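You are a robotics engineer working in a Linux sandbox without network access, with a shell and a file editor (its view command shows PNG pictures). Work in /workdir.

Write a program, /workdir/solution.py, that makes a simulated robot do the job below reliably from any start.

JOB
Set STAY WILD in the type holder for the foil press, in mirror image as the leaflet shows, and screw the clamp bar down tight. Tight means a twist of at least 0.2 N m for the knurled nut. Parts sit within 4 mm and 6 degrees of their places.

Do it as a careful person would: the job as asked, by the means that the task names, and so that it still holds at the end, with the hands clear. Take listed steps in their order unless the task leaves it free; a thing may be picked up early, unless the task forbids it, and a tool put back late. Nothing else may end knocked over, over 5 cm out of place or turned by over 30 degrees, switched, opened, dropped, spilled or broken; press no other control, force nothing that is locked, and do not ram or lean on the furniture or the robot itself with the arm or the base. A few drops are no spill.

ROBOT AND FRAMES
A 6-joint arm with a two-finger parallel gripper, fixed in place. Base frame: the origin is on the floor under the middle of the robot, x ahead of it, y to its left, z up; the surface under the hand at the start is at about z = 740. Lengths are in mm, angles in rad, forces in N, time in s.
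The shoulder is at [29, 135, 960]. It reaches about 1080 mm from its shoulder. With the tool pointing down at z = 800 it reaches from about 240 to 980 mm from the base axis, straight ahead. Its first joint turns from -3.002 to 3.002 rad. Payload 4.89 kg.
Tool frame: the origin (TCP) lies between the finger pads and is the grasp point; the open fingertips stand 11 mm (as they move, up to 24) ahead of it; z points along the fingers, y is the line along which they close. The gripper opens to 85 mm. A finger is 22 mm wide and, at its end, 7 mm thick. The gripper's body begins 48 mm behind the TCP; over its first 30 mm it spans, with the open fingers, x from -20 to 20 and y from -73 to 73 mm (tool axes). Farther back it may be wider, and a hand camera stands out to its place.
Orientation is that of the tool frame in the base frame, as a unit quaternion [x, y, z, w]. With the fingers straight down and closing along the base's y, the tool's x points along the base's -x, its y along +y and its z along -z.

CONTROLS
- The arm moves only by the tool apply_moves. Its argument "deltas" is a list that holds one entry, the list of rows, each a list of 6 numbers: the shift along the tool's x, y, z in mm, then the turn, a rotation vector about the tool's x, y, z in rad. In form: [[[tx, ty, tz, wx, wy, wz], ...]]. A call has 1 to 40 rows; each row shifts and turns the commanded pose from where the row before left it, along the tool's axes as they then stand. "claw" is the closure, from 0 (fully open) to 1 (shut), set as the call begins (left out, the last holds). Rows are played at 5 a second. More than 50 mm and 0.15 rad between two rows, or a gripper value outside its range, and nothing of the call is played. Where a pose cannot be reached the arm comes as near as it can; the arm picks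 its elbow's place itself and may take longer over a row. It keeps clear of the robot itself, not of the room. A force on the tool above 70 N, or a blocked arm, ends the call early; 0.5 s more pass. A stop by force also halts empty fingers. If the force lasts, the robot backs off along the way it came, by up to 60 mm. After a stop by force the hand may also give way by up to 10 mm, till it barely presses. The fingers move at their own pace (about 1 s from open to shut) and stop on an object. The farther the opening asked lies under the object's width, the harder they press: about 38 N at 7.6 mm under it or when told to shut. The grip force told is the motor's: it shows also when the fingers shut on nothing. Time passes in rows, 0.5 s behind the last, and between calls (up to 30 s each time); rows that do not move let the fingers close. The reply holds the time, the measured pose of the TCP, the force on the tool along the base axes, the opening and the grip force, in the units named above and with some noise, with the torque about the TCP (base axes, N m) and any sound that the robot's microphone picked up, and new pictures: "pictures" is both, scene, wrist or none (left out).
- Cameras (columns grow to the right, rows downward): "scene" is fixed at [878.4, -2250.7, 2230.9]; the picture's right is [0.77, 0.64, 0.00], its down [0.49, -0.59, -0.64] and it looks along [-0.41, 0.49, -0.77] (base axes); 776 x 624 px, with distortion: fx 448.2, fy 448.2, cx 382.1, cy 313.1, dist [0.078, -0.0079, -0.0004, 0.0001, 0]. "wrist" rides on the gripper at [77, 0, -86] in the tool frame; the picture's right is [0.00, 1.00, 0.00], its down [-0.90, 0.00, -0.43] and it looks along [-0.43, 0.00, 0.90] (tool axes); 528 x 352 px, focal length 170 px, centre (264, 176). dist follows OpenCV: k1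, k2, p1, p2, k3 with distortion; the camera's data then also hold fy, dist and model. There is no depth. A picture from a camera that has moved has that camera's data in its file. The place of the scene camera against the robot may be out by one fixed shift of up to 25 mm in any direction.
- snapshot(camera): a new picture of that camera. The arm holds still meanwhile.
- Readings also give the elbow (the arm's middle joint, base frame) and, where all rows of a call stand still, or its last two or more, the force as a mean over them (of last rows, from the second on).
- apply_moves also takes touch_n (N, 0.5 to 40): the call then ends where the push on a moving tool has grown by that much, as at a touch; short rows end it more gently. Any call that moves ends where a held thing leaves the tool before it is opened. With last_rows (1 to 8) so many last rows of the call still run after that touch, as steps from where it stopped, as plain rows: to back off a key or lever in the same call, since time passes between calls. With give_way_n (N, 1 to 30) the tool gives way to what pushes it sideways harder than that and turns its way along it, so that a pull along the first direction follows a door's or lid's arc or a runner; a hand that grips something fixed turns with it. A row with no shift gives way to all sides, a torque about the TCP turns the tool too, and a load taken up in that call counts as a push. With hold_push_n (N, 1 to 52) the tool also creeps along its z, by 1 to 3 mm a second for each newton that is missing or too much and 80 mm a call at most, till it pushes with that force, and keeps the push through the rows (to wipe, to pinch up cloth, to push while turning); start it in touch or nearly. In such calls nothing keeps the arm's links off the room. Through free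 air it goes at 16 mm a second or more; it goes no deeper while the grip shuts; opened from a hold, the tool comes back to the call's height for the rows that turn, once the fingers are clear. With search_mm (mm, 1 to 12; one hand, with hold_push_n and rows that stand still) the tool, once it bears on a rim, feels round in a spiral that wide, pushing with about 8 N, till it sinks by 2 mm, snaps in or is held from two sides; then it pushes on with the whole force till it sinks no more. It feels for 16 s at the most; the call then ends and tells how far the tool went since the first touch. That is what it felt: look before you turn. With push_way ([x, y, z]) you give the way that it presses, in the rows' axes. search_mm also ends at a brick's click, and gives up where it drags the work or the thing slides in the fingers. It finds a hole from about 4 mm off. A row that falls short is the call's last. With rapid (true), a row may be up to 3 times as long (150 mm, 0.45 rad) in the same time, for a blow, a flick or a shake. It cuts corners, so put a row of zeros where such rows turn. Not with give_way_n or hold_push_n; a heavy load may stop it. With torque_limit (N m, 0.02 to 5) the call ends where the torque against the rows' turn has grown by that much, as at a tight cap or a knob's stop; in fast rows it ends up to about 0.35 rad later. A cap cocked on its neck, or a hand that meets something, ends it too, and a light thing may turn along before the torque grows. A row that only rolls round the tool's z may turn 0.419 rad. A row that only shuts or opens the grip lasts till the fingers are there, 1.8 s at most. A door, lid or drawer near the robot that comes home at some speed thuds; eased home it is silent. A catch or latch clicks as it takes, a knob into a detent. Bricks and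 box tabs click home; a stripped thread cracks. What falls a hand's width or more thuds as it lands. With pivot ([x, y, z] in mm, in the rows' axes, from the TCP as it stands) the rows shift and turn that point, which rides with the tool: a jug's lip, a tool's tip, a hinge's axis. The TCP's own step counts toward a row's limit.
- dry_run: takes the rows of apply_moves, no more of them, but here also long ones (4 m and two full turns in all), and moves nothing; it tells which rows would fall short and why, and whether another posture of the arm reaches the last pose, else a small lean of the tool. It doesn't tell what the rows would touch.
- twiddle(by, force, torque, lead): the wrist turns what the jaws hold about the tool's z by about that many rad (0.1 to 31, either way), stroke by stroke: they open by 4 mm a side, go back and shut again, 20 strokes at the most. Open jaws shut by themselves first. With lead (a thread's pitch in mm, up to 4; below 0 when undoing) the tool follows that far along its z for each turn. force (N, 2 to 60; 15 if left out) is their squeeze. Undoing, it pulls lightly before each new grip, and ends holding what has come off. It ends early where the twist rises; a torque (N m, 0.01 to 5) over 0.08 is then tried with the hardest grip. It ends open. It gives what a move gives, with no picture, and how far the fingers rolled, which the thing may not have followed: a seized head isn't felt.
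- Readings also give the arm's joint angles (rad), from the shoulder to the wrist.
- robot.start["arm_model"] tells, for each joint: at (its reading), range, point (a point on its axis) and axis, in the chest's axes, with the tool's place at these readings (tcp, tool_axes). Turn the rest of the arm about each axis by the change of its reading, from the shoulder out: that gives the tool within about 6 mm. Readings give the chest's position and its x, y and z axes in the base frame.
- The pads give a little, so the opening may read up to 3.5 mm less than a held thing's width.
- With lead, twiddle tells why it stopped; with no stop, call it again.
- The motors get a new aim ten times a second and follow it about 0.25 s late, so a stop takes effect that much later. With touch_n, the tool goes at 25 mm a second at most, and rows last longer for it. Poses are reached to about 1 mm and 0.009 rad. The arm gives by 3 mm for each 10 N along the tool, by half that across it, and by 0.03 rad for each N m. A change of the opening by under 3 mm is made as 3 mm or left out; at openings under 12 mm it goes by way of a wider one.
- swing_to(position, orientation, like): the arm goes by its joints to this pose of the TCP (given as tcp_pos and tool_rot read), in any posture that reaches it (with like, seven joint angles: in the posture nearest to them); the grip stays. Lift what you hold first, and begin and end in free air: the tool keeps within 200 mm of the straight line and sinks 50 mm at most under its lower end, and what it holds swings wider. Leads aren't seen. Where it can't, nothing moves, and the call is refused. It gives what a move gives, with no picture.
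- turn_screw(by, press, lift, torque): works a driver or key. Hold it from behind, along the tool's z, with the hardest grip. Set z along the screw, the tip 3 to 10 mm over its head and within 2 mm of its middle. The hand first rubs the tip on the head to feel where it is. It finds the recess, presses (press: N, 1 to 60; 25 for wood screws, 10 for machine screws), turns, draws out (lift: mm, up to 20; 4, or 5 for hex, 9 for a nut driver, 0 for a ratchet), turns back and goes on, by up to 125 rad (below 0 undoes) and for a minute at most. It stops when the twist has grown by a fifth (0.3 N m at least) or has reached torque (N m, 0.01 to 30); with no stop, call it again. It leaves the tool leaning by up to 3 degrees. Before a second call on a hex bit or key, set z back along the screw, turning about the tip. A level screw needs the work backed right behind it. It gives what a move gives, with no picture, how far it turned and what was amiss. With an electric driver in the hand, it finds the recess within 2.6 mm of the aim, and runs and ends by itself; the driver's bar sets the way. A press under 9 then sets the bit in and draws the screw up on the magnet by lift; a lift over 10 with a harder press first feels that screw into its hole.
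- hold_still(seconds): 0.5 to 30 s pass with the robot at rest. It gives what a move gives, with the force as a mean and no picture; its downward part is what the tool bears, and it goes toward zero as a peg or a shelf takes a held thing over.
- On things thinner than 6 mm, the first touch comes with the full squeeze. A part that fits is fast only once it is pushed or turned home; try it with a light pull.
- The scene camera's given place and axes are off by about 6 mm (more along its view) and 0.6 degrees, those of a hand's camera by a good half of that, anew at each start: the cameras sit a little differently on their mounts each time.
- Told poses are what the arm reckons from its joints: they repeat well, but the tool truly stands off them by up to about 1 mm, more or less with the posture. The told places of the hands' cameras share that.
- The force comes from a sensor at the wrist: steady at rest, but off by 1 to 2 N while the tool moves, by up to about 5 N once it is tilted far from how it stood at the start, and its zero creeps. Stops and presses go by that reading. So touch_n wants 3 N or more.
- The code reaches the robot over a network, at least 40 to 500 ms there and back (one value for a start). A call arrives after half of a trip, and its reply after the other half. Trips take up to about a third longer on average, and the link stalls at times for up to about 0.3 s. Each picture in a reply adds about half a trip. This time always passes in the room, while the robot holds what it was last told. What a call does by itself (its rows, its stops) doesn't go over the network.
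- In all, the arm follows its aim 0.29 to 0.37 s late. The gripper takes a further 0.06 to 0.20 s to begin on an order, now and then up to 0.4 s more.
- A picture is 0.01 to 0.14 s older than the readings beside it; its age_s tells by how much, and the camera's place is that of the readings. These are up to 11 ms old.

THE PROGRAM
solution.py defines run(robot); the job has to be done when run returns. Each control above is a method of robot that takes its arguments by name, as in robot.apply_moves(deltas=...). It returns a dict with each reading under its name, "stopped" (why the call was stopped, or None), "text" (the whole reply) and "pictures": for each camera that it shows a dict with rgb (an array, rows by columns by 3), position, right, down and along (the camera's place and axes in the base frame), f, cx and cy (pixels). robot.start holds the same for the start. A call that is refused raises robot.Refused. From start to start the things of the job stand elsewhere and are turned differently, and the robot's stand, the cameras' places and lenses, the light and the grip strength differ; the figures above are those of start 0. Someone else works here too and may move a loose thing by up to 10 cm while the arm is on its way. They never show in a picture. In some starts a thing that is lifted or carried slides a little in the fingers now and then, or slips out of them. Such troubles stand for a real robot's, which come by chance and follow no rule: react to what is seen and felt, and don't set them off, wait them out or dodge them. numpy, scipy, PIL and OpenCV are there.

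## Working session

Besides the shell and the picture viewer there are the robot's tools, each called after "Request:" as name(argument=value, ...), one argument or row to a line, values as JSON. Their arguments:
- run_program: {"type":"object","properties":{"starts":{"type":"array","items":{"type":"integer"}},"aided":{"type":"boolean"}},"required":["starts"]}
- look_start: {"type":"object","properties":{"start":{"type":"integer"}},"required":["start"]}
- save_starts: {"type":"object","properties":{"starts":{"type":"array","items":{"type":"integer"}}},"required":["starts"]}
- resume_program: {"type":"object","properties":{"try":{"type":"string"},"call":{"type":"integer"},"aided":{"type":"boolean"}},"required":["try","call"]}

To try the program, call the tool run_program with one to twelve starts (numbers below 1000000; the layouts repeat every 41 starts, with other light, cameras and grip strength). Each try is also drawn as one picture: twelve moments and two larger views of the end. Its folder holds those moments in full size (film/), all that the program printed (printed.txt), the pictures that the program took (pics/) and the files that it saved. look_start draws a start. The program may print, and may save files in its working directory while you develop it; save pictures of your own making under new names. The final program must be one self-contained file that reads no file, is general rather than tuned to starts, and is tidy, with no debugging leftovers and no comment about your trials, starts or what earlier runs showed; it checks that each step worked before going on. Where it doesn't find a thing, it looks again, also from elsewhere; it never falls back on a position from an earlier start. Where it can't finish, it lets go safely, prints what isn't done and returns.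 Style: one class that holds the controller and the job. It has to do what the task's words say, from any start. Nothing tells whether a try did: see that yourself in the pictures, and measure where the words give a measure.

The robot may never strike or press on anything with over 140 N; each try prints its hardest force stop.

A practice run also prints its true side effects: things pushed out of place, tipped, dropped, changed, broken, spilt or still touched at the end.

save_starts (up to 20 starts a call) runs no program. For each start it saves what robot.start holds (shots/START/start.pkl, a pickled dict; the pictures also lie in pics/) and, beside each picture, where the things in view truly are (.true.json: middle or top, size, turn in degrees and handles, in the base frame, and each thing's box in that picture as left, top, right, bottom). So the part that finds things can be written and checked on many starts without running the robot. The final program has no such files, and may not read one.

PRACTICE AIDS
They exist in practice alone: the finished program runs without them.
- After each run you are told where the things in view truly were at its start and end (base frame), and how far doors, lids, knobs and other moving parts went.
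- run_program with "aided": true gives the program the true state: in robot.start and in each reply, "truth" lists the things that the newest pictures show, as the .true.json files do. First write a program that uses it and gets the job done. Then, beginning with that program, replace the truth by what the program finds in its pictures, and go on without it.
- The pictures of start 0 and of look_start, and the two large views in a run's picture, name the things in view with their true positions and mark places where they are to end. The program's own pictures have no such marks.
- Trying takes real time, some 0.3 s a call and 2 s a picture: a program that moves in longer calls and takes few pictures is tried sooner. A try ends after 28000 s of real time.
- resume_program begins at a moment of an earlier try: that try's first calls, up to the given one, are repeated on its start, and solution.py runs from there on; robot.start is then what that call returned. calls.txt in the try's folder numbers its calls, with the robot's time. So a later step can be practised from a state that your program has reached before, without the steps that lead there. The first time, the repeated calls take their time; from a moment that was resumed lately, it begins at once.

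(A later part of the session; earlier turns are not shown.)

View /workdir/dev/m1.png

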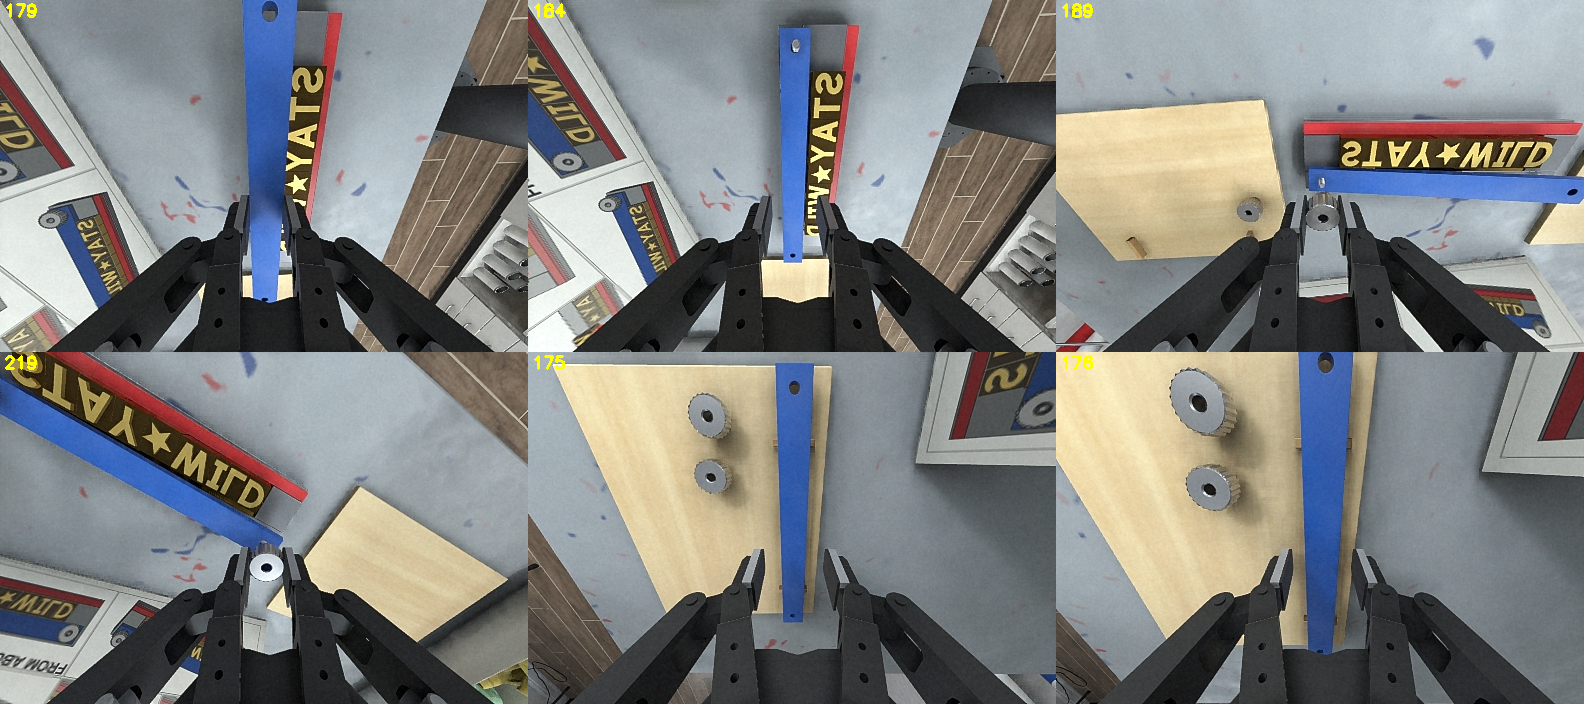

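View /workdir/dev/m.png

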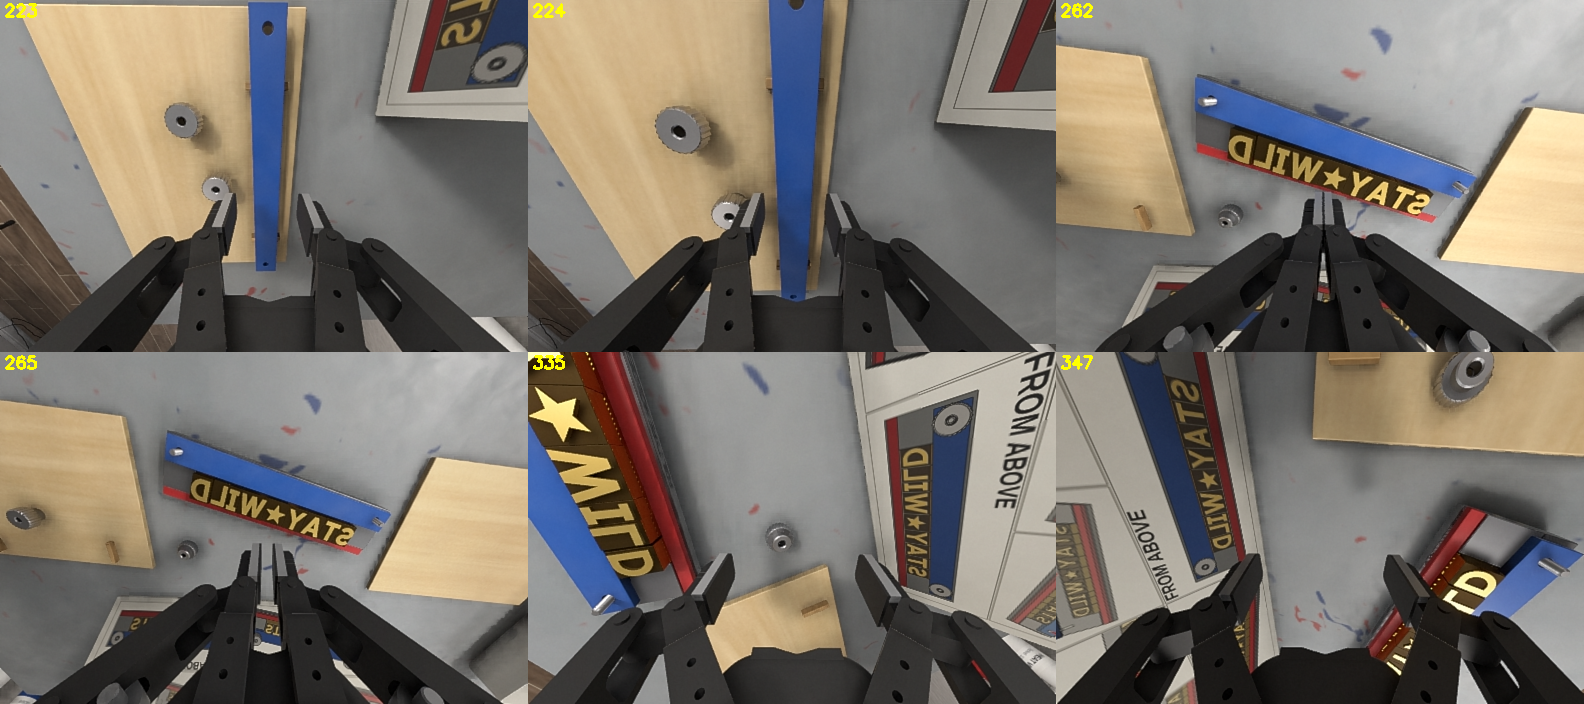

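```bash
cd /workdir; wc -l dev/src/*.py; cat dev/src/a_head.py dev/src/b_models.py
```

```text
  152 dev/src/a_head.py
  274 dev/src/b_models.py
  269 dev/src/c_core.py
  118 dev/src/d_survey.py
  100 dev/src/e_spots.py
  167 dev/src/f_ident.py
  137 dev/src/g_plan.py
  291 dev/src/h_job.py
 1508 total
"""Sets STAY WILD in the foil type holder and screws the clamp bar down.

The hand camera maps the table and is calibrated on the holder's red rail. Each part is found by
fitting a model of its edges to pictures, and a small planner picks a grasp that is free both where
the part lies and where it is to go; a part that lies badly is first stood up on a free spot.
Lengths are in mm, angles in rad, and poses are 4 x 4 matrices in the base frame.
"""
import itertools
from contextlib import contextmanager, suppress
from functools import lru_cache
from types import SimpleNamespace

import cv2
import numpy as np
from scipy.linalg import block_diag
from scipy.optimize import linear_sum_assignment, minimize
from scipy.spatial.transform import Rotation

TABLE = 740.0
LINE = 'STAY*WILD'
WIDTH = dict(zip(LINE, (19, 20, 23, 22, 25, 30, 13, 17, 21)))
NUTS = ('first nut', 'second nut')
STEPS = (*LINE, 'bar', *NUTS)
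TIGHT = 0.2

# The holder's frame: origin under its middle, red rail towards -y. The line reads from +x to -x.
FLOOR, RAIL_TOP, LEDGE_TOP, STUD_TOP = 13.2, 19.8, 22.0, 43.0
POCKET_END, POCKET_FRONT, POCKET_BACK = 96.6, -22.65, 15.0
STUD_X, STUD_Y = 112.5, 20.2
BLOCK_HEIGHT, BAR_HEIGHT, NUT_HEIGHT, BOARD_HEIGHT = 23.0, 8.0, 21.0, 8.0
LEAFLET_LEAN, TOTE_HEIGHT = np.radians(30), 60.0

FULL_OPENING = 85.0
HOVER = 40.0
MOST_TILT = np.radians(61)
MAP_PIXEL, MAP_SIZE = 2.0, (760, 480)
UP = np.array([0.0, 0.0, 1.0])

# A give is a matrix that says how far a fit may move a thing: along its x, y, z and about them.
LOOSE = np.diag([20, 20, 20, 0.5, 0.5, 0.5])
LEVEL = np.diag([20, 20, 0.01, 1e-4, 1e-4, 0.5])
FIXED = 1e-6 * np.eye(6)
MOUNT_GIVE = np.diag([5, 5, 5, 0.01, 0.01, 0.01])

# Colour channels, as weights on the logarithms of red, green and blue.
ANY, BRIGHT, RED, BRASS, BLUE = range(5)
CHANNELS = np.array([[0, 0, 0], [0.4, 0.4, 0.2], [1, -1, 0], [0.3, 0.7, -1], [-1, 0, 1]], np.float32)


class Mishap(Exception):
    """A step went wrong and is to be tried again."""


# ---------------------------------------------------------------- geometry

def shift(x=0.0, y=0.0, z=0.0):
    matrix = np.eye(4)
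    matrix[:3, 3] = x, y, z
    return matrix


def turn(x=0.0, y=0.0, z=0.0):
    matrix = np.eye(4)
    matrix[:3, :3] = Rotation.from_rotvec([x, y, z]).as_matrix()
    return matrix


def placed(pose, position):
    """The pose's orientation at another position."""
    return shift(*(position - pose[:3, 3])) @ pose


def swung(pose, pivot, rotation):
    """The pose turned about a point by a rotation vector."""
    return shift(*pivot) @ turn(*rotation) @ shift(*-pivot) @ pose


def inverse(pose):
    return np.linalg.inv(pose)


def carry(pose, points):
    """Points given in the frame of a pose, or of a stack of poses, in the outer frame."""
    return points @ np.swapaxes(pose[..., :3, :3], -1, -2) + pose[..., None, :3, 3]


def twist(pose):
    """A pose as its shift and its rotation vector."""
    return np.r_[pose[:3, 3], Rotation.from_matrix(pose[:3, :3]).as_rotvec()]


def untwist(values):
    return shift(*values[:3]) @ turn(*values[3:])


def apart(one, other):
    """The distance and the angle between two poses."""
    step = twist(inverse(one) @ other)
    return length(step[:3]), length(step[3:])


def length(vectors):
    return np.linalg.norm(vectors, axis=-1)


def unit(vectors):
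    return vectors / (length(vectors)[..., None] + 1e-9)


def turn_onto(start, end):
    """The shortest rotation vector that takes one direction to another."""
    axis = np.cross(start, end)
    return unit(axis) * np.arctan2(length(axis), start @ end)


def heading(angle):
    return np.stack([np.cos(angle), np.sin(angle), np.zeros_like(angle)], -1)


def pointing_down(yaw):
    """A tool that points down, with its camera towards the heading yaw."""
    return turn(z=yaw) @ turn(x=np.pi)


def spread(low, high, spacing):
    """The middles of equal steps that cover a span."""
    count = max(1, round(abs(high - low) / spacing))
    return low + (np.arange(count) + 0.5) / count * (high - low)


def patch(x0, x1, y0, y1, spacing=2.0):
    return np.array(list(itertools.product(spread(x0, x1, spacing), spread(y0, y1, spacing))))


def ring(radius, count, centre=(0, 0), start=0.0, end=2 * np.pi):
    """Points on a circle, or on an ellipse if radius is a pair."""
    return centre + np.multiply(radius, heading(np.linspace(start, end, count, endpoint=False))[:, :2])


def box_distance(points, boxes):
    """How far points are outside the nearest of some boxes; negative inside."""
    excess = np.maximum(boxes[:, 0] - points[..., None, :], points[..., None, :] - boxes[:, 1])
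    return (length(np.maximum(excess, 0)) + np.minimum(excess.max(-1), 0)).min(-1)


def ray_entry(origin, rays, boxes):
    """Where rays enter each box, in lengths of the ray; infinite where they miss it."""
    planes = (boxes - origin) / (rays[:, None, None] + 1e-9)
    entry, leave = planes.min(2).max(-1), planes.max(2).min(-1)
    return np.where((entry < leave) & (leave > 0), entry, np.inf)


# ---------------------------------------------------------------- model of the hand

def tip_ahead(opening):
    """How far the fingertips stand ahead of the TCP."""
    return -33.15 + np.sqrt(57.15 ** 2 - (opening / 2 - 6.2) ** 2)


def pads_at(opening):
    """The point in the tool's frame about which the pads press a thing."""
    return (tip_ahead(opening) - 5) * UP


def hand_prisms(opening):
    """The fingers and the palm in the tool's frame, each as its half width in x and its outline in y, z."""
    y, z, share = opening / 2, tip_ahead(opening), opening / FULL_OPENING
    finger = [(11, [(y, z), (y + 7, z), (y + 7, z - 38), (y, z - 38)]),
              (8, [(y + 7, z - 3), (y + 12, z - 5), (y + 14, z - 38), (y + 7, z - 38)]),
              (14, [(y + 1, z - 38), (y + 22, z - 35), (y + 29, z - 42), (y + 29, z - 50), (y + 1, z - 50)]),
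              (20, [(y + 1, z - 44), (y + 28, z - 46), (63 + 8 * share, -62 - 20 * share), (55, -88), (8, -88),
                    (4, -60)])]
    return ([(half, np.array(outline) * (side, 1)) for half, outline in finger for side in (1, -1)]
            + [(20, np.array([(-25, -47), (25, -47), (42, -85), (-42, -85)]))])


@lru_cache(None)
def hand_balls(opening):
    """The hand, its camera and the wrist as balls (x, y, z, radius)."""
    balls = [(88, 0, -97, 24), (58, 0, -105, 20), (-40, -10, -94, 24), (-40, 10, -94, 24),
             (0, 0, -110, 42), (0, 0, -150, 44), (0, 0, -195, 50), (0, 0, -245, 55)]
    for half, outline in hand_prisms(opening):
        spacing, radius = (5.5, 0) if half < 12 else (13, 3)
        for start, end in zip(outline, np.roll(outline, 1, 0)):
            steps = np.linspace(start, end, int(np.ceil(length(end - start) / spacing)), endpoint=False)
            across = np.linspace(-half, half, round(2 * half / spacing) + 1)
            balls += [(x, y, z, radius) for x in across for y, z in steps]
    return np.array(balls)


def project(lens, points):
    """Pixels of points that are given in the camera's frame."""
    return points[..., :2] / np.maximum(points[..., 2:], 8) * lens.f + lens.centre


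def free_pixels(lens, camera_in_tool, opening):
    """How far each pixel is from the hand and from the picture's border."""
    free = np.zeros(lens.size, np.uint8)
    free[1:-1, 1:-1] = 1
    for half, outline in hand_prisms(opening):
        corners = np.array([(x, y, z) for x in (-half, half) for y, z in outline])
        pixels = project(lens, carry(inverse(camera_in_tool), corners))
        cv2.fillConvexPoly(free, cv2.convexHull(np.round(pixels).astype(np.int32)), 0)
    return cv2.distanceTransform(free, cv2.DIST_L2, 3)


# ---------------------------------------------------------------- models of the things

def glyph_mask(letter, scale=8):
    """A block's raised letter as seen from above; rows run along y, and both axes start at -20 mm."""
    def mirrored(half):
        return half + [(-x, y) for x, y in reversed(half)]

    def pixels(points):
        return np.round((np.asarray(points) + 20) * scale).astype(np.int32)

    def bowl(radii):
        return ring(radii, 25, (2.2, -4.1), np.pi / 2, 1.54 * np.pi).tolist()

    low, high = -15.6, 7.5
    star = [(0, -5.2) + radius * heading(np.pi * (0.5 + k / 5))[:2] for k, radius in enumerate((11.5, 5.1) * 5)]
    outlines = {
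        'T': [mirrored([(2.35, low), (2.35, 2.8), (8.7, 2.8), (8.7, high)])],
        'A': [mirrored([(3.7, -11.5), (5.2, low), (10.3, low), (2.5, high)]), mirrored([(2.1, -6.7), (0, 0.2)])],
        'Y': [mirrored([(2.4, low), (2.4, -6.2), (9.8, high), (4.3, high), (0, -0.9)])],
        '*': [star],
        'W': [mirrored([(0, -1.7), (3.2, low), (8, low), (13.3, high), (8.8, high), (5.6, -6), (2.6, high)])],
        'I': [mirrored([(5.2, low), (5.2, -11), (2.4, -11), (2.4, 2.6), (5.2, 2.6), (5.2, high)])],
        'L': [[(-7.2, low), (7.2, low), (7.2, high), (2.5, high), (2.5, -10.8), (-7.2, -10.8)]],
        'D': [bowl((11.2, 11.6)) + [(9.2, low), (9.2, high)], bowl((6.3, 6.8)) + [(4.7, -10.9), (4.7, 2.7)]],
    }
    mask = np.zeros((40 * scale, 40 * scale), np.uint8)
    if letter in outlines:
        return cv2.fillPoly(mask, [pixels(outline) for outline in outlines[letter]], 1)
    spine = np.vstack([ring((5.7, 4.6), 24, (0, 0.6), 2.6, -np.pi / 2),
                       ring((5.7, 4.6), 24, (0, -8.6), np.pi / 2, 5.85)])
    return cv2.polylines(mask, [pixels(spine)], False, 1, round(4.7 * scale))


def glyph_edges(letter, scale=8):
    """Points on a letter's outline, and the directions that lead into the letter."""
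    mask = glyph_mask(letter, scale)
    contours, _ = cv2.findContours(mask, cv2.RETR_LIST, cv2.CHAIN_APPROX_NONE)
    column, row = np.vstack([contour[::2 * scale, 0] for contour in contours]).T
    rise_y, rise_x = np.gradient(cv2.GaussianBlur(mask.astype(np.float32), (0, 0), scale / 2))
    return np.c_[column, row] / scale - 20, unit(np.c_[rise_x[row, column], rise_y[row, column]])


def circle_edges(radius, count, centre=(0, 0)):
    return ring(radius, count, centre), ring(1, count)


def make_shape(boxes, margin, colour=ANY, coloured=1, spacing=None, marks=(), **more):
    """A rigid thing made of boxes (x0, x1, y0, y1, z0, z1), with sample points on its edges.

    The first `coloured` boxes stand out in the channel `colour`. A mark is an outline on a level
    face: (points, directions in which its channel rises, height, channel).
    """
    boxes = np.array(boxes, float).reshape(-1, 3, 2).transpose(0, 2, 1)
    rows = []
    for box, axis, i, j in itertools.product(boxes if spacing else (), range(3), range(2), range(2)):
        for value in spread(box[0, axis], box[1, axis], spacing):
            point = np.roll([value, box[i, (axis + 1) % 3], box[j, (axis + 2) % 3]], axis)
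            rows.append([*point, *np.eye(3)[axis], 0, 0, 0, colour])
    for points, rises, height, channel in marks:
        rows += [[*p, height, -r[1], r[0], 0, *r, 0, channel] for p, r in zip(points, rises)]
    rows = np.array(rows).reshape(-1, 10)
    return SimpleNamespace(boxes=boxes, margin=margin, coloured=coloured, points=rows[:, :3], tangents=rows[:, 3:6],
                           rises=rows[:, 6:9], channels=rows[:, 9].astype(int), **more)


def grasps_from_above(x, y, tips, width, turns=2, merit=0.0):
    """Grasps of an upright thing, with the fingertips at some height above its base."""
    return [make_grasp(shift(x, y, tips + tip_ahead(width)) @ pointing_down(yaw), width, merit)
            for yaw in np.arange(turns) * 2 * np.pi / turns]


def make_grasp(tool, width, merit=0.0):
    """A way to hold a thing: the tool's pose in the thing's frame, and the width between the fingers."""
    return SimpleNamespace(tool=tool, width=width, merit=merit)


# A loose thing's shape also has:
#   fitting  the grasps with which it can be put in its place,
#   grips    its pairs of faces: a frame whose y runs from one to the other, their distance, and points (x, z) on them,
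#   rests    the ways in which it may be put down, the best first,
#   play     how far the fingers may be out of line with the faces that they close on.

@lru_cache(None)
def block_shape(letter):
    """A type block: its head carries the letter, and its toe points along +y."""
    half = WIDTH[letter] / 2
    grips = [(shift(0, -4, 10), 28, patch(-half, half, -2, 10, 1)),
             (shift(0, -4, 10) @ turn(z=np.pi / 2), 2 * half, patch(-14, 14, -10, 10, 1)),
             (shift(0, -4, 11.5) @ turn(x=np.pi / 2), 23, patch(3 - half, half - 3, -11, 11, 1))]
    rests = [shift(), shift(z=half) @ turn(y=np.pi / 2), shift(z=half) @ turn(y=-np.pi / 2)]
    return make_shape([(-half, half, -18, 10, 0, 20), (-half, half, 10, 18, 0, 8)], 2.0, BRASS, 2, 3.0,
                      [(*glyph_edges(letter), BLOCK_HEIGHT, BRIGHT)], middle=np.array([0, -2, 10.0]),
                      fitting=grasps_from_above(min(0, half - 12.5), -4, 11, 28), grips=grips, rests=rests, play=0.04)


BAR = make_shape([(-126, 126, -12.5, 12.5, 0, BAR_HEIGHT)], 2.0, BLUE, 1, 5.0,
                 [(*circle_edges(3.5, 12, (x, 0)), BAR_HEIGHT, BLUE) for x in (-STUD_X, STUD_X)],
                 middle=np.array([0, 0, 4.0]), grips=[], rests=[shift()], play=0.24,
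                 fitting=[grasp for x in (0, -15, 15, -30, 30) for tips in (1.5, 3, 4)
                          for grasp in grasps_from_above(x, 0, tips, 25, merit=-abs(x) / 15 - tips)])
NUT = make_shape([(-12, 12, -6, 6, 8, 20.8), (-6, 6, -12, 12, 8, 20.8), (-9, 9, -9, 9, 8, 20.8), (-7, 7, -7, 7, 0, 8)],
                 2.0, marks=[(*circle_edges(12.3, 32), NUT_HEIGHT, ANY), (*circle_edges(3.0, 16), NUT_HEIGHT, BRIGHT)],
                 middle=np.array([0, 0, 12.0]), fitting=grasps_from_above(0, 0, 7.5, 25, 12),
                 grips=[(shift(z=14.5) @ turn(z=yaw), 25, patch(-4, 4, -6.5, 6.5, 1)) for yaw in np.arange(6) * np.pi / 6],
                 rests=[shift()], play=0.04)
HOLDER = make_shape([(-130, 130, -33.2, POCKET_FRONT, FLOOR, RAIL_TOP), (-130, 130, -35, 35, 0, FLOOR),
                     (-130, -POCKET_END, POCKET_FRONT, POCKET_BACK, FLOOR, LEDGE_TOP),
                     (POCKET_END, 130, POCKET_FRONT, POCKET_BACK, FLOOR, LEDGE_TOP),
                     (-130, 130, POCKET_BACK, 35, FLOOR, LEDGE_TOP)], 0.5, RED, 1, 4.0)
STUDS = make_shape([(x - 3, x + 3, STUD_Y - 3, STUD_Y + 3, 0, STUD_TOP) for x in (-STUD_X, STUD_X)], 1.5)
BOARD = make_shape([(-131, 131, -101, 101, 0, BOARD_HEIGHT)], 1.5)
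TOTE = make_shape([(-125, 125, -230, 230, 0, TOTE_HEIGHT), (-100, 100, -205, 205, 0, 115)], 3.0)
LEAFLET = make_shape([(-210, 210, 0, 306, -170, 0)], 6.0)
TABLE_TOP = make_shape([(-3000, 3000, -3000, 3000, -50, 0)], 1.5)
LUMP = make_shape([(-22, 22, -22, 22, 0, 38)], 2.0)


def shape_of(name):
    return NUT if name in NUTS else BAR if name == 'bar' else block_shape(name)


def make_part(shape, pose, name=None):
    return SimpleNamespace(shape=shape, pose=pose, name=name)


def middle_of(part):
    return carry(part.pose, part.shape.middle[None])[0]


def lowest_of(part):
    corners = [corner for box in part.shape.boxes for corner in itertools.product(*box.T)]
    return carry(part.pose, np.array(corners))[:, 2].min()


def upright(part):
    return part.pose[2, 2] > 0.8


def lean_of(part):
    """How far a part is from lying flat on one of its sides."""
    return np.arccos(min(np.abs(part.pose[2, :3]).max(), 1))


def levelled(part):
    """The part turned about its middle so that it lies flat."""
    k = np.abs(part.pose[2, :3]).argmax()
    rotation = turn_onto(part.pose[:3, k] * np.sign(part.pose[2, k]), UP)
    return make_part(part.shape, swung(part.pose, middle_of(part), rotation), part.name)


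def sliding_give(normal, off_plane=0.2):
    """The give of a thing that slides on a plane, whose normal is given in the thing's frame."""
    along = np.outer(normal, normal)
    return block_diag(off_plane * along + 5 * (np.eye(3) - along), 1e-4 * np.eye(3) + 0.3 * along)


# ---------------------------------------------------------------- pictures and maps

def sample(image, pixels):
    pixels = np.atleast_2d(pixels).astype(np.float32)
    if pixels.ndim == 2:
        return sample(image, pixels[:, None])[:, 0]
    return cv2.remap(image, pixels, None, cv2.INTER_LINEAR)


def channels_of(rgb):
    return np.log(rgb + 6) @ CHANNELS.T


def ramp(values, low, high):
    return np.clip((values - low) / (high - low), 0, 1)


def edge_strength(rgb):
    logs = np.log(rgb + 10)
    return np.sqrt((cv2.Sobel(logs, -1, 1, 0) ** 2 + cv2.Sobel(logs, -1, 0, 1) ** 2).mean(-1, keepdims=True)) / 8


def peaks(image, floor, distance):
    """The local maxima above a floor as (column, row), strongest first, that keep a distance from each other."""
    rows, columns = np.nonzero((image == cv2.dilate(image, np.ones((5, 5)))) & (image > floor))
    found = []
    for k in np.argsort(-image[rows, columns]):
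        peak = np.array([columns[k], rows[k]], float)
        if all(length(peak - other) > distance for other in found):
            found.append(peak)
    return found


def match_pattern(frame, pattern, half_turn=False):
    """The best level pose of a pattern on a map, and its score.

    frame is the pose of the map's first pixel. The pattern lists (layer, points, weight): the
    mean of the layer over the points counts with that weight.
    """
    radius = int(max(length(points).max() for _, points, _ in pattern) / MAP_PIXEL / 2) + 2
    layers = {id(layer): cv2.pyrDown(layer) for layer, _, _ in pattern}

    def turned(points, angle):
        return points @ turn(z=angle)[:2, :2].T / MAP_PIXEL

    def loss(values):
        return -sum(weight * sample(layer, values[:2] + turned(points, values[2] / 50)).mean()
                    for layer, points, weight in pattern)

    starts = []
    for angle in np.arange(0, np.pi if half_turn else 2 * np.pi, np.radians(3)):
        kernels = {key: np.zeros((2 * radius + 1,) * 2, np.float32) for key in layers}
        for layer, points, weight in pattern:
            column, row = np.round(turned(points, angle) / 2 + radius).astype(int).T
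            np.add.at(kernels[id(layer)], (row, column), weight / len(points))
        scores = sum(cv2.filter2D(layers[key], -1, kernels[key], borderType=cv2.BORDER_CONSTANT) for key in layers)
        _, score, _, (column, row) = cv2.minMaxLoc(scores)
        starts.append((score, 2.0 * column, 2.0 * row, 50 * angle))
    start = np.array(max(starts)[1:])
    best = minimize(loss, start, method='Nelder-Mead',
                    options=dict(initial_simplex=start + 2 * np.eye(4, 3), xatol=0.1, fatol=1e-3))
    return frame @ shift(*best.x[:2] * MAP_PIXEL) @ turn(z=best.x[2] / 50), -best.fun
```

```bash
cd /workdir; cat dev/src/c_core.py
```

```text
class TypeSetter:
    """The controller and the job."""

    def __init__(self, robot):
        self.robot = robot
        self.shoulder = np.add(robot.start['chest position'], robot.start['arm_model']['point'][0])
        self.white = np.zeros(len(CHANNELS))
        self.furniture = [make_part(TABLE_TOP, shift(z=TABLE), 'table')]
        self.holder, self.holder_pictures = None, []
        self.parts = []
        self.done = []
        self.held = self.in_doubt = None
        self.read(robot.start)
        shot = robot.start['pictures']['wrist']
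        axes = Rotation.from_matrix(np.stack([shot['right'], shot['down'], shot['along']], 1))
        self.mount = self.told_mount = inverse(self.tool) @ shift(*shot['position']) @ turn(*axes.as_rotvec())
        self.lens = SimpleNamespace(f=shot['f'], centre=np.array([shot['cx'], shot['cy']]) - 0.5,
                                    size=shot['rgb'].shape[:2])

    # ------------------------------------------------------------ moving

    def read(self, reply):
        self.reply = reply
        self.tool = shift(*reply['tcp_pos']) @ turn(*Rotation.from_quat(reply['tool_rot']).as_rotvec())
        self.opening = reply['grip_width']

    def wrist_of(self, tool):
        """For poses of the tool: the first joint's angle, the wrist's middle link, and its end from the shoulder."""
        along = tool[..., :3, 2]
        wrist = tool[..., :3, 3] - 242 * along - self.shoulder
        swing = np.arctan2(wrist[..., 1], wrist[..., 0]) - np.arcsin(134 / np.maximum(length(wrist[..., :2]), 134))
        link = unit(np.cross(along, heading(swing + np.pi / 2)))
        return swing, link, wrist - 100 * link

    def posture(self, tool):
        """For poses of the tool: the first joint's angle, the reach that is left, and the last joint's angle."""
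        across, along = tool[..., :3, 0], tool[..., :3, 2]
        swing, link, forearm_end = self.wrist_of(tool)
        slack = 817 - np.hypot((forearm_end * heading(swing)).sum(-1), forearm_end[..., 2])
        roll = np.arctan2((np.cross(across, link) * along).sum(-1), -(link * across).sum(-1))
        return swing, slack, roll

    def reachable(self, tool, spare=4.0):
        _, slack, roll = self.posture(tool)
        return (slack > spare) & (np.abs(roll) < 2.95)

    def leaned(self, tool, pivot, most):
        """The tool leaned outwards about a point by as little as brings it within reach."""
        for angle in np.arange(0, most + 0.005, 0.01):
            pose = swung(tool, pivot, angle * heading(self.bearing(pivot) - np.pi / 2))
            if self.posture(pose)[1] > 4.5:
                break
        return pose

    def bearing(self, point):
        return np.arctan2(point[1] - self.shoulder[1], point[0] - self.shoulder[0])

    def line(self, start, end, step):
        """Poses on a straight way, which rolls the hand the way round that its last joint allows."""
        (swing, _, roll), (end_swing, _, end_roll) = self.posture(start), self.posture(end)
        spin = end_roll - roll - (end_swing - swing)
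        lean = twist(end @ inverse(start @ turn(z=spin)))[3:]
        way = end[:3, 3] - start[:3, 3]
        count = int(np.ceil(max(length(way) / step, (abs(spin) + length(lean)) / 0.14, 1e-3)))
        return [placed(turn(*lean * share) @ start @ turn(z=spin * share), start[:3, 3] + share * way)
                for share in np.arange(1, count + 1) / count]

    def move(self, *stops, step=45.0, opening=None, look=False, **options):
        """Moves through some poses and eases into the last. Returns a picture from there if asked to look."""
        poses = [self.tool]
        for stop in stops:
            poses += self.line(poses[-1], stop, step)
        rows = [twist(inverse(a) @ b) for a, b in zip(poses, poses[1:])]
        if rows and (length(rows[-1][:3]) > 6 or length(rows[-1][3:]) > 0.03):
            poses[-1:-1] = [poses[-2] @ untwist(rows[-1] * share) for share in (0.6, 0.87, 0.97)]
            rows = [twist(inverse(a) @ b) for a, b in zip(poses, poses[1:])]
        rows = [row.tolist() for row in rows] + [[0.0] * 6] * (look or not rows)
        if opening is not None:
            options['claw'] = float(np.clip(1 - opening / FULL_OPENING, 0, 1))
        for first in range(0, len(rows), 40):
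            pictures = 'wrist' if look and first + 40 >= len(rows) else 'none'
            self.read(self.robot.apply_moves(deltas=[rows[first:first + 40]], pictures=pictures, **options))
            if self.held and self.opening < self.held.width - 4:
                raise Mishap('the part slipped out of the fingers')
            if self.reply['stopped'] and 'touch_n' not in options:
                raise Mishap(self.reply['stopped'])
            if self.reply['stopped']:
                break
        return self.picture() if look else None

    def feel(self, target, step=4.0, force=4.0, **options):
        """Moves slowly to a pose, and tells whether something was touched on the way."""
        self.move(target, step=step, touch_n=force, **options)
        return bool(self.reply['stopped'])

    # ------------------------------------------------------------ keeping clear

    def set_parts(self):
        """The parts that are in their places."""
        return [make_part(shape_of(name), self.places_for(name)[0], name) for name in self.done]

    def obstacles(self, but=None):
        fixtures = [self.holder, make_part(STUDS, self.holder.pose, 'studs')] if self.holder else []
        return self.furniture + fixtures + self.set_parts() + [part for part in self.parts if part is not but]

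    def clearance(self, balls, obstacles, enough=20.0):
        """The least gap between balls (x, y, z, radius) and obstacles, beyond the obstacles' margins."""
        gap = enough
        for part in obstacles:
            centres, boxes = carry(inverse(part.pose), balls[:, :3]), part.shape.boxes
            bounds = np.array([[boxes[:, 0].min(0), boxes[:, 1].max(0)]])
            near = box_distance(centres, bounds) - balls[:, 3] - part.shape.margin < gap
            if near.any():
                gap = min(gap, (box_distance(centres[near], boxes) - balls[near, 3]).min() - part.shape.margin)
        return gap

    def swept(self, tools, opening, load=None):
        """The hand at some poses, with its load and the end of the forearm, as balls in the base frame."""
        balls = hand_balls(round(opening))
        if load:
            balls = np.vstack([balls, np.c_[carry(load.pose, load.shape.points), np.zeros(len(load.shape.points))]])
        centres = carry(np.array(tools), balls[:, :3]).reshape(-1, 3)
        swing, _, forearm_end = self.wrist_of(np.array(tools))
        joints = np.vstack([self.shoulder + forearm_end - side * heading(swing + np.pi / 2) for side in (0, 67, 134)])
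        return np.vstack([np.c_[centres, np.tile(balls[:, 3], len(tools))], np.c_[joints, np.full(len(joints), 65)]])

    def route(self, target, opening):
        """Stops on the way to a pose that keep the hand and its load clear of everything known."""
        def aside(tool, height, pull):
            inwards = -pull * heading(self.bearing(tool[:3, 3]))
            return shift(*inwards + max(0, height - tool[2, 3]) * UP) @ tool

        def gap(tools):
            return self.clearance(self.swept(tools, opening, self.held), obstacles)

        obstacles = self.obstacles()
        wanted = min(8, gap([self.tool]) - 1, gap([target]) - 1)
        low, top = sorted((self.tool[2, 3], target[2, 3]))
        best = None
        for rise, pull in sorted(itertools.product((low - top, 0, 25, 60, 110, 170), (0, 40, 100, 180)),
                                 key=lambda way: max(way[0], -1) + 0.5 * way[1]):
            stops = [aside(self.tool, top + rise, pull), aside(target, top + rise, pull), target]
            stops = [stop for stop in stops[:2] if min(apart(stop, end)[0] for end in (self.tool, target)) > 1] + [target]
            tools = [tool for start, end in zip([self.tool] + stops, stops) for tool in self.line(start, end, 12)]
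            merit = min(gap(tools) - wanted, self.posture(np.array(tools))[1].min())
            if best is None or merit > best[0]:
                best = merit, stops
            if merit >= 0:
                break
        return best[1]

    def travel(self, target, opening=None, look=False):
        """Goes to a pose in free air by a clear route."""
        widest = max(self.opening, opening or 0)
        if opening is not None and self.clearance(self.swept([self.tool], widest), self.obstacles()) < 0:
            self.move(shift(z=40) @ self.tool)
        return self.move(*self.route(target, widest), opening=opening, look=look)

    # ------------------------------------------------------------ seeing

    def picture(self):
        """A picture from where the hand is."""
        if 'wrist' not in (self.reply.get('pictures') or {}):
            self.read(self.robot.apply_moves(deltas=[[[0.0] * 6]], pictures='wrist'))
        return SimpleNamespace(rgb=self.reply['pictures']['wrist']['rgb'].astype(np.float32), tool=self.tool,
                               free=free_pixels(self.lens, self.mount, self.opening))

    def camera(self, picture):
        return picture.tool @ self.mount

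    def colours(self, rgb):
        """The colour channels along the first axis, with the table's grey as zero."""
        return np.moveaxis(channels_of(rgb) - self.white, -1, 0).astype(np.float32)

    def unhidden(self, eye, points, covers):
        """Which points no part hides from the eye."""
        seen = np.ones(len(points), bool)
        for part in covers:
            local = carry(inverse(part.pose), np.vstack([eye, points]))
            seen &= ray_entry(local[0], local[1:] - local[0], part.shape.boxes + [[0.15], [-0.15]]).min(1) > 1
        return seen

    def measure_edges(self, picture, part, reach, covers, creases):
        """Seeks a part's edges in a picture, up to reach pixels from where its pose puts them.

        Each row tells for one point of an edge: the miss, its weight, whether it is on a mark or on
        a crease, and how it changes with the part's pose and with the camera's mount.
        """
        shape, camera = part.shape, self.camera(picture)
        view = inverse(camera) @ part.pose
        eye = inverse(view)[:3, 3]
        points = carry(view, shape.points)
        pixels = project(self.lens, points)
        marked = shape.rises.any(1)
        zoom = np.clip(0.85 * self.lens.f / np.maximum(np.median(points[:, 2]), 20), 1, 3)
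        index = np.flatnonzero((points[:, 2] > 20) & (sample(picture.free, pixels) > 3 + zoom * reach / 2)
                               & (~marked | (unit(eye - shape.points)[:, 2] > 0.25)))
        index = index[self.unhidden(camera[:3, 3], carry(part.pose, shape.points[index]), [part, *covers])]
        points, pixels, marked = points[index], pixels[index], marked[index]
        along = unit(project(self.lens, points + 0.1 * shape.tangents[index] @ view[:3, :3].T) - pixels)
        normals = along[:, ::-1] * (1, -1)

        def coloured(at):
            rays = np.c_[(at - self.lens.centre) / self.lens.f, np.ones(len(at))] @ view[:3, :3]
            entry = ray_entry(eye, rays, shape.boxes)
            return 1.0 * (np.isfinite(entry.min(1)) & (entry.argmin(1) < shape.coloured))

        rises = project(self.lens, points + 0.1 * shape.rises[index] @ view[:3, :3].T) - pixels
        sides = np.where(marked, np.sign((rises * normals).sum(1)),
                         coloured(pixels + 0.3 * normals) - coloured(pixels - 0.3 * normals))
        sides *= shape.channels[index] != ANY
        use = (sides != 0) | marked | creases
        if not use.any():
            return np.zeros((0, 16))
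        index, points, pixels, along, normals, sides, marked = (
            values[use] for values in (index, points, pixels, along, normals, sides, marked))

        offsets = np.arange(-reach - 1.5, reach + 1.6, 0.5)
        probes = pixels[:, None] + zoom * offsets[:, None] * normals[:, None]
        profiles = sum(sample(picture.rgb, probes + side * along[:, None]) for side in (-0.6, 0.6)) / 2
        contrast = length(profiles[:, 4:] - profiles[:, :-4]) / (profiles.mean((1, 2)) + 20)[:, None]
        levels = (np.log(profiles + 6) * CHANNELS[shape.channels[index], None]).sum(-1) * sides[:, None]
        signed = np.sqrt(contrast * np.maximum(levels[:, 4:] - levels[:, :-4], 0))
        response = np.where(sides[:, None] != 0, signed, 0.6 * contrast)
        before, here, after = response[:, :-2], response[:, 1:-1], response[:, 2:]
        offsets = offsets[3:-3]
        crests = here * (here >= before) * (here > after)
        best = np.arange(len(index)), (crests * np.exp(-0.7 * (offsets / reach) ** 2)).argmax(1)
        bend = np.minimum(before[best] - 2 * here[best] + after[best], -1e-6)
        misses = offsets[best[1]] + np.clip(0.25 * (before[best] - after[best]) / bend, -0.25, 0.25)
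        slopes = np.c_[normals, -(normals * points[:, :2]).sum(1) / points[:, 2]] * self.lens.f / points[:, 2:] / zoom
        turned = slopes @ view[:3, :3]
        return np.c_[misses, ramp(crests[best], 0.05, 0.25), marked, (sides == 0) & ~marked,
                     turned, np.cross(shape.points[index], turned), -slopes, -np.cross(points, slopes)]

    def fit_together(self, sightings, reaches, covers=(), creases=False, calibrate=False):
        """Parts with their poses fitted to pictures, and with the share of their edges that these bear out.

        A sighting is (part, pictures, give). To calibrate, the camera's mount is fitted too.
        """
        fits = [make_part(part.shape, part.pose, part.name) for part, _, _ in sightings]
        gives = [give for _, _, give in sightings] + [MOUNT_GIVE if calibrate else FIXED]
        stiffness = block_diag(*[np.linalg.inv(give @ give.T) for give in gives])
        for reach in reaches:
            found = [np.vstack([self.measure_edges(picture, fit, reach, covers, creases) for picture in pictures])
                     for fit, (_, pictures, _) in zip(fits, sightings)]
            owners = np.repeat(np.arange(len(fits)), [len(edges) for edges in found])
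            misses, weights, marked, crease, *slopes = np.vstack(found).T
            slopes = np.vstack([np.multiply(slopes[:6], owners == k) for k in range(len(fits))] + slopes[6:]).T
            strayed = np.concatenate([twist(inverse(part.pose) @ fit.pose) for fit, (part, _, _) in zip(fits, sightings)]
                                     + [twist(inverse(self.told_mount) @ self.mount) * calibrate])
            step = np.zeros(len(stiffness))
            for _ in range(3):
                trust = weights * (1 - 0.7 * crease) / (1 + (3 * (misses - slopes @ step) / reach) ** 2)
                step = np.linalg.solve(slopes.T * trust @ slopes + stiffness,
                                       slopes.T @ (trust * misses) - stiffness @ strayed)
            if calibrate:
                self.mount = self.mount @ untwist(step[-6:])
            agree = weights * np.exp(-((misses - slopes @ step) / 0.9) ** 2)
            for k, fit in enumerate(fits):
                fit.pose = fit.pose @ untwist(step[6 * k:6 * k + 6])
                kinds = [(owners == k) & kind for kind in (crease == 0, marked == 1, crease == 1)]
                fit.support, fit.mark_support, fit.crease_support = (agree[kind].sum() / (kind.sum() + 3) for kind in kinds)
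                fit.count = kinds[0].sum()
        return fits

    def fit(self, part, pictures, give, reaches=(4, 2.5, 1.5, 1.5), **options):
        return self.fit_together([(part, pictures, give)], reaches, **options)[0]
```

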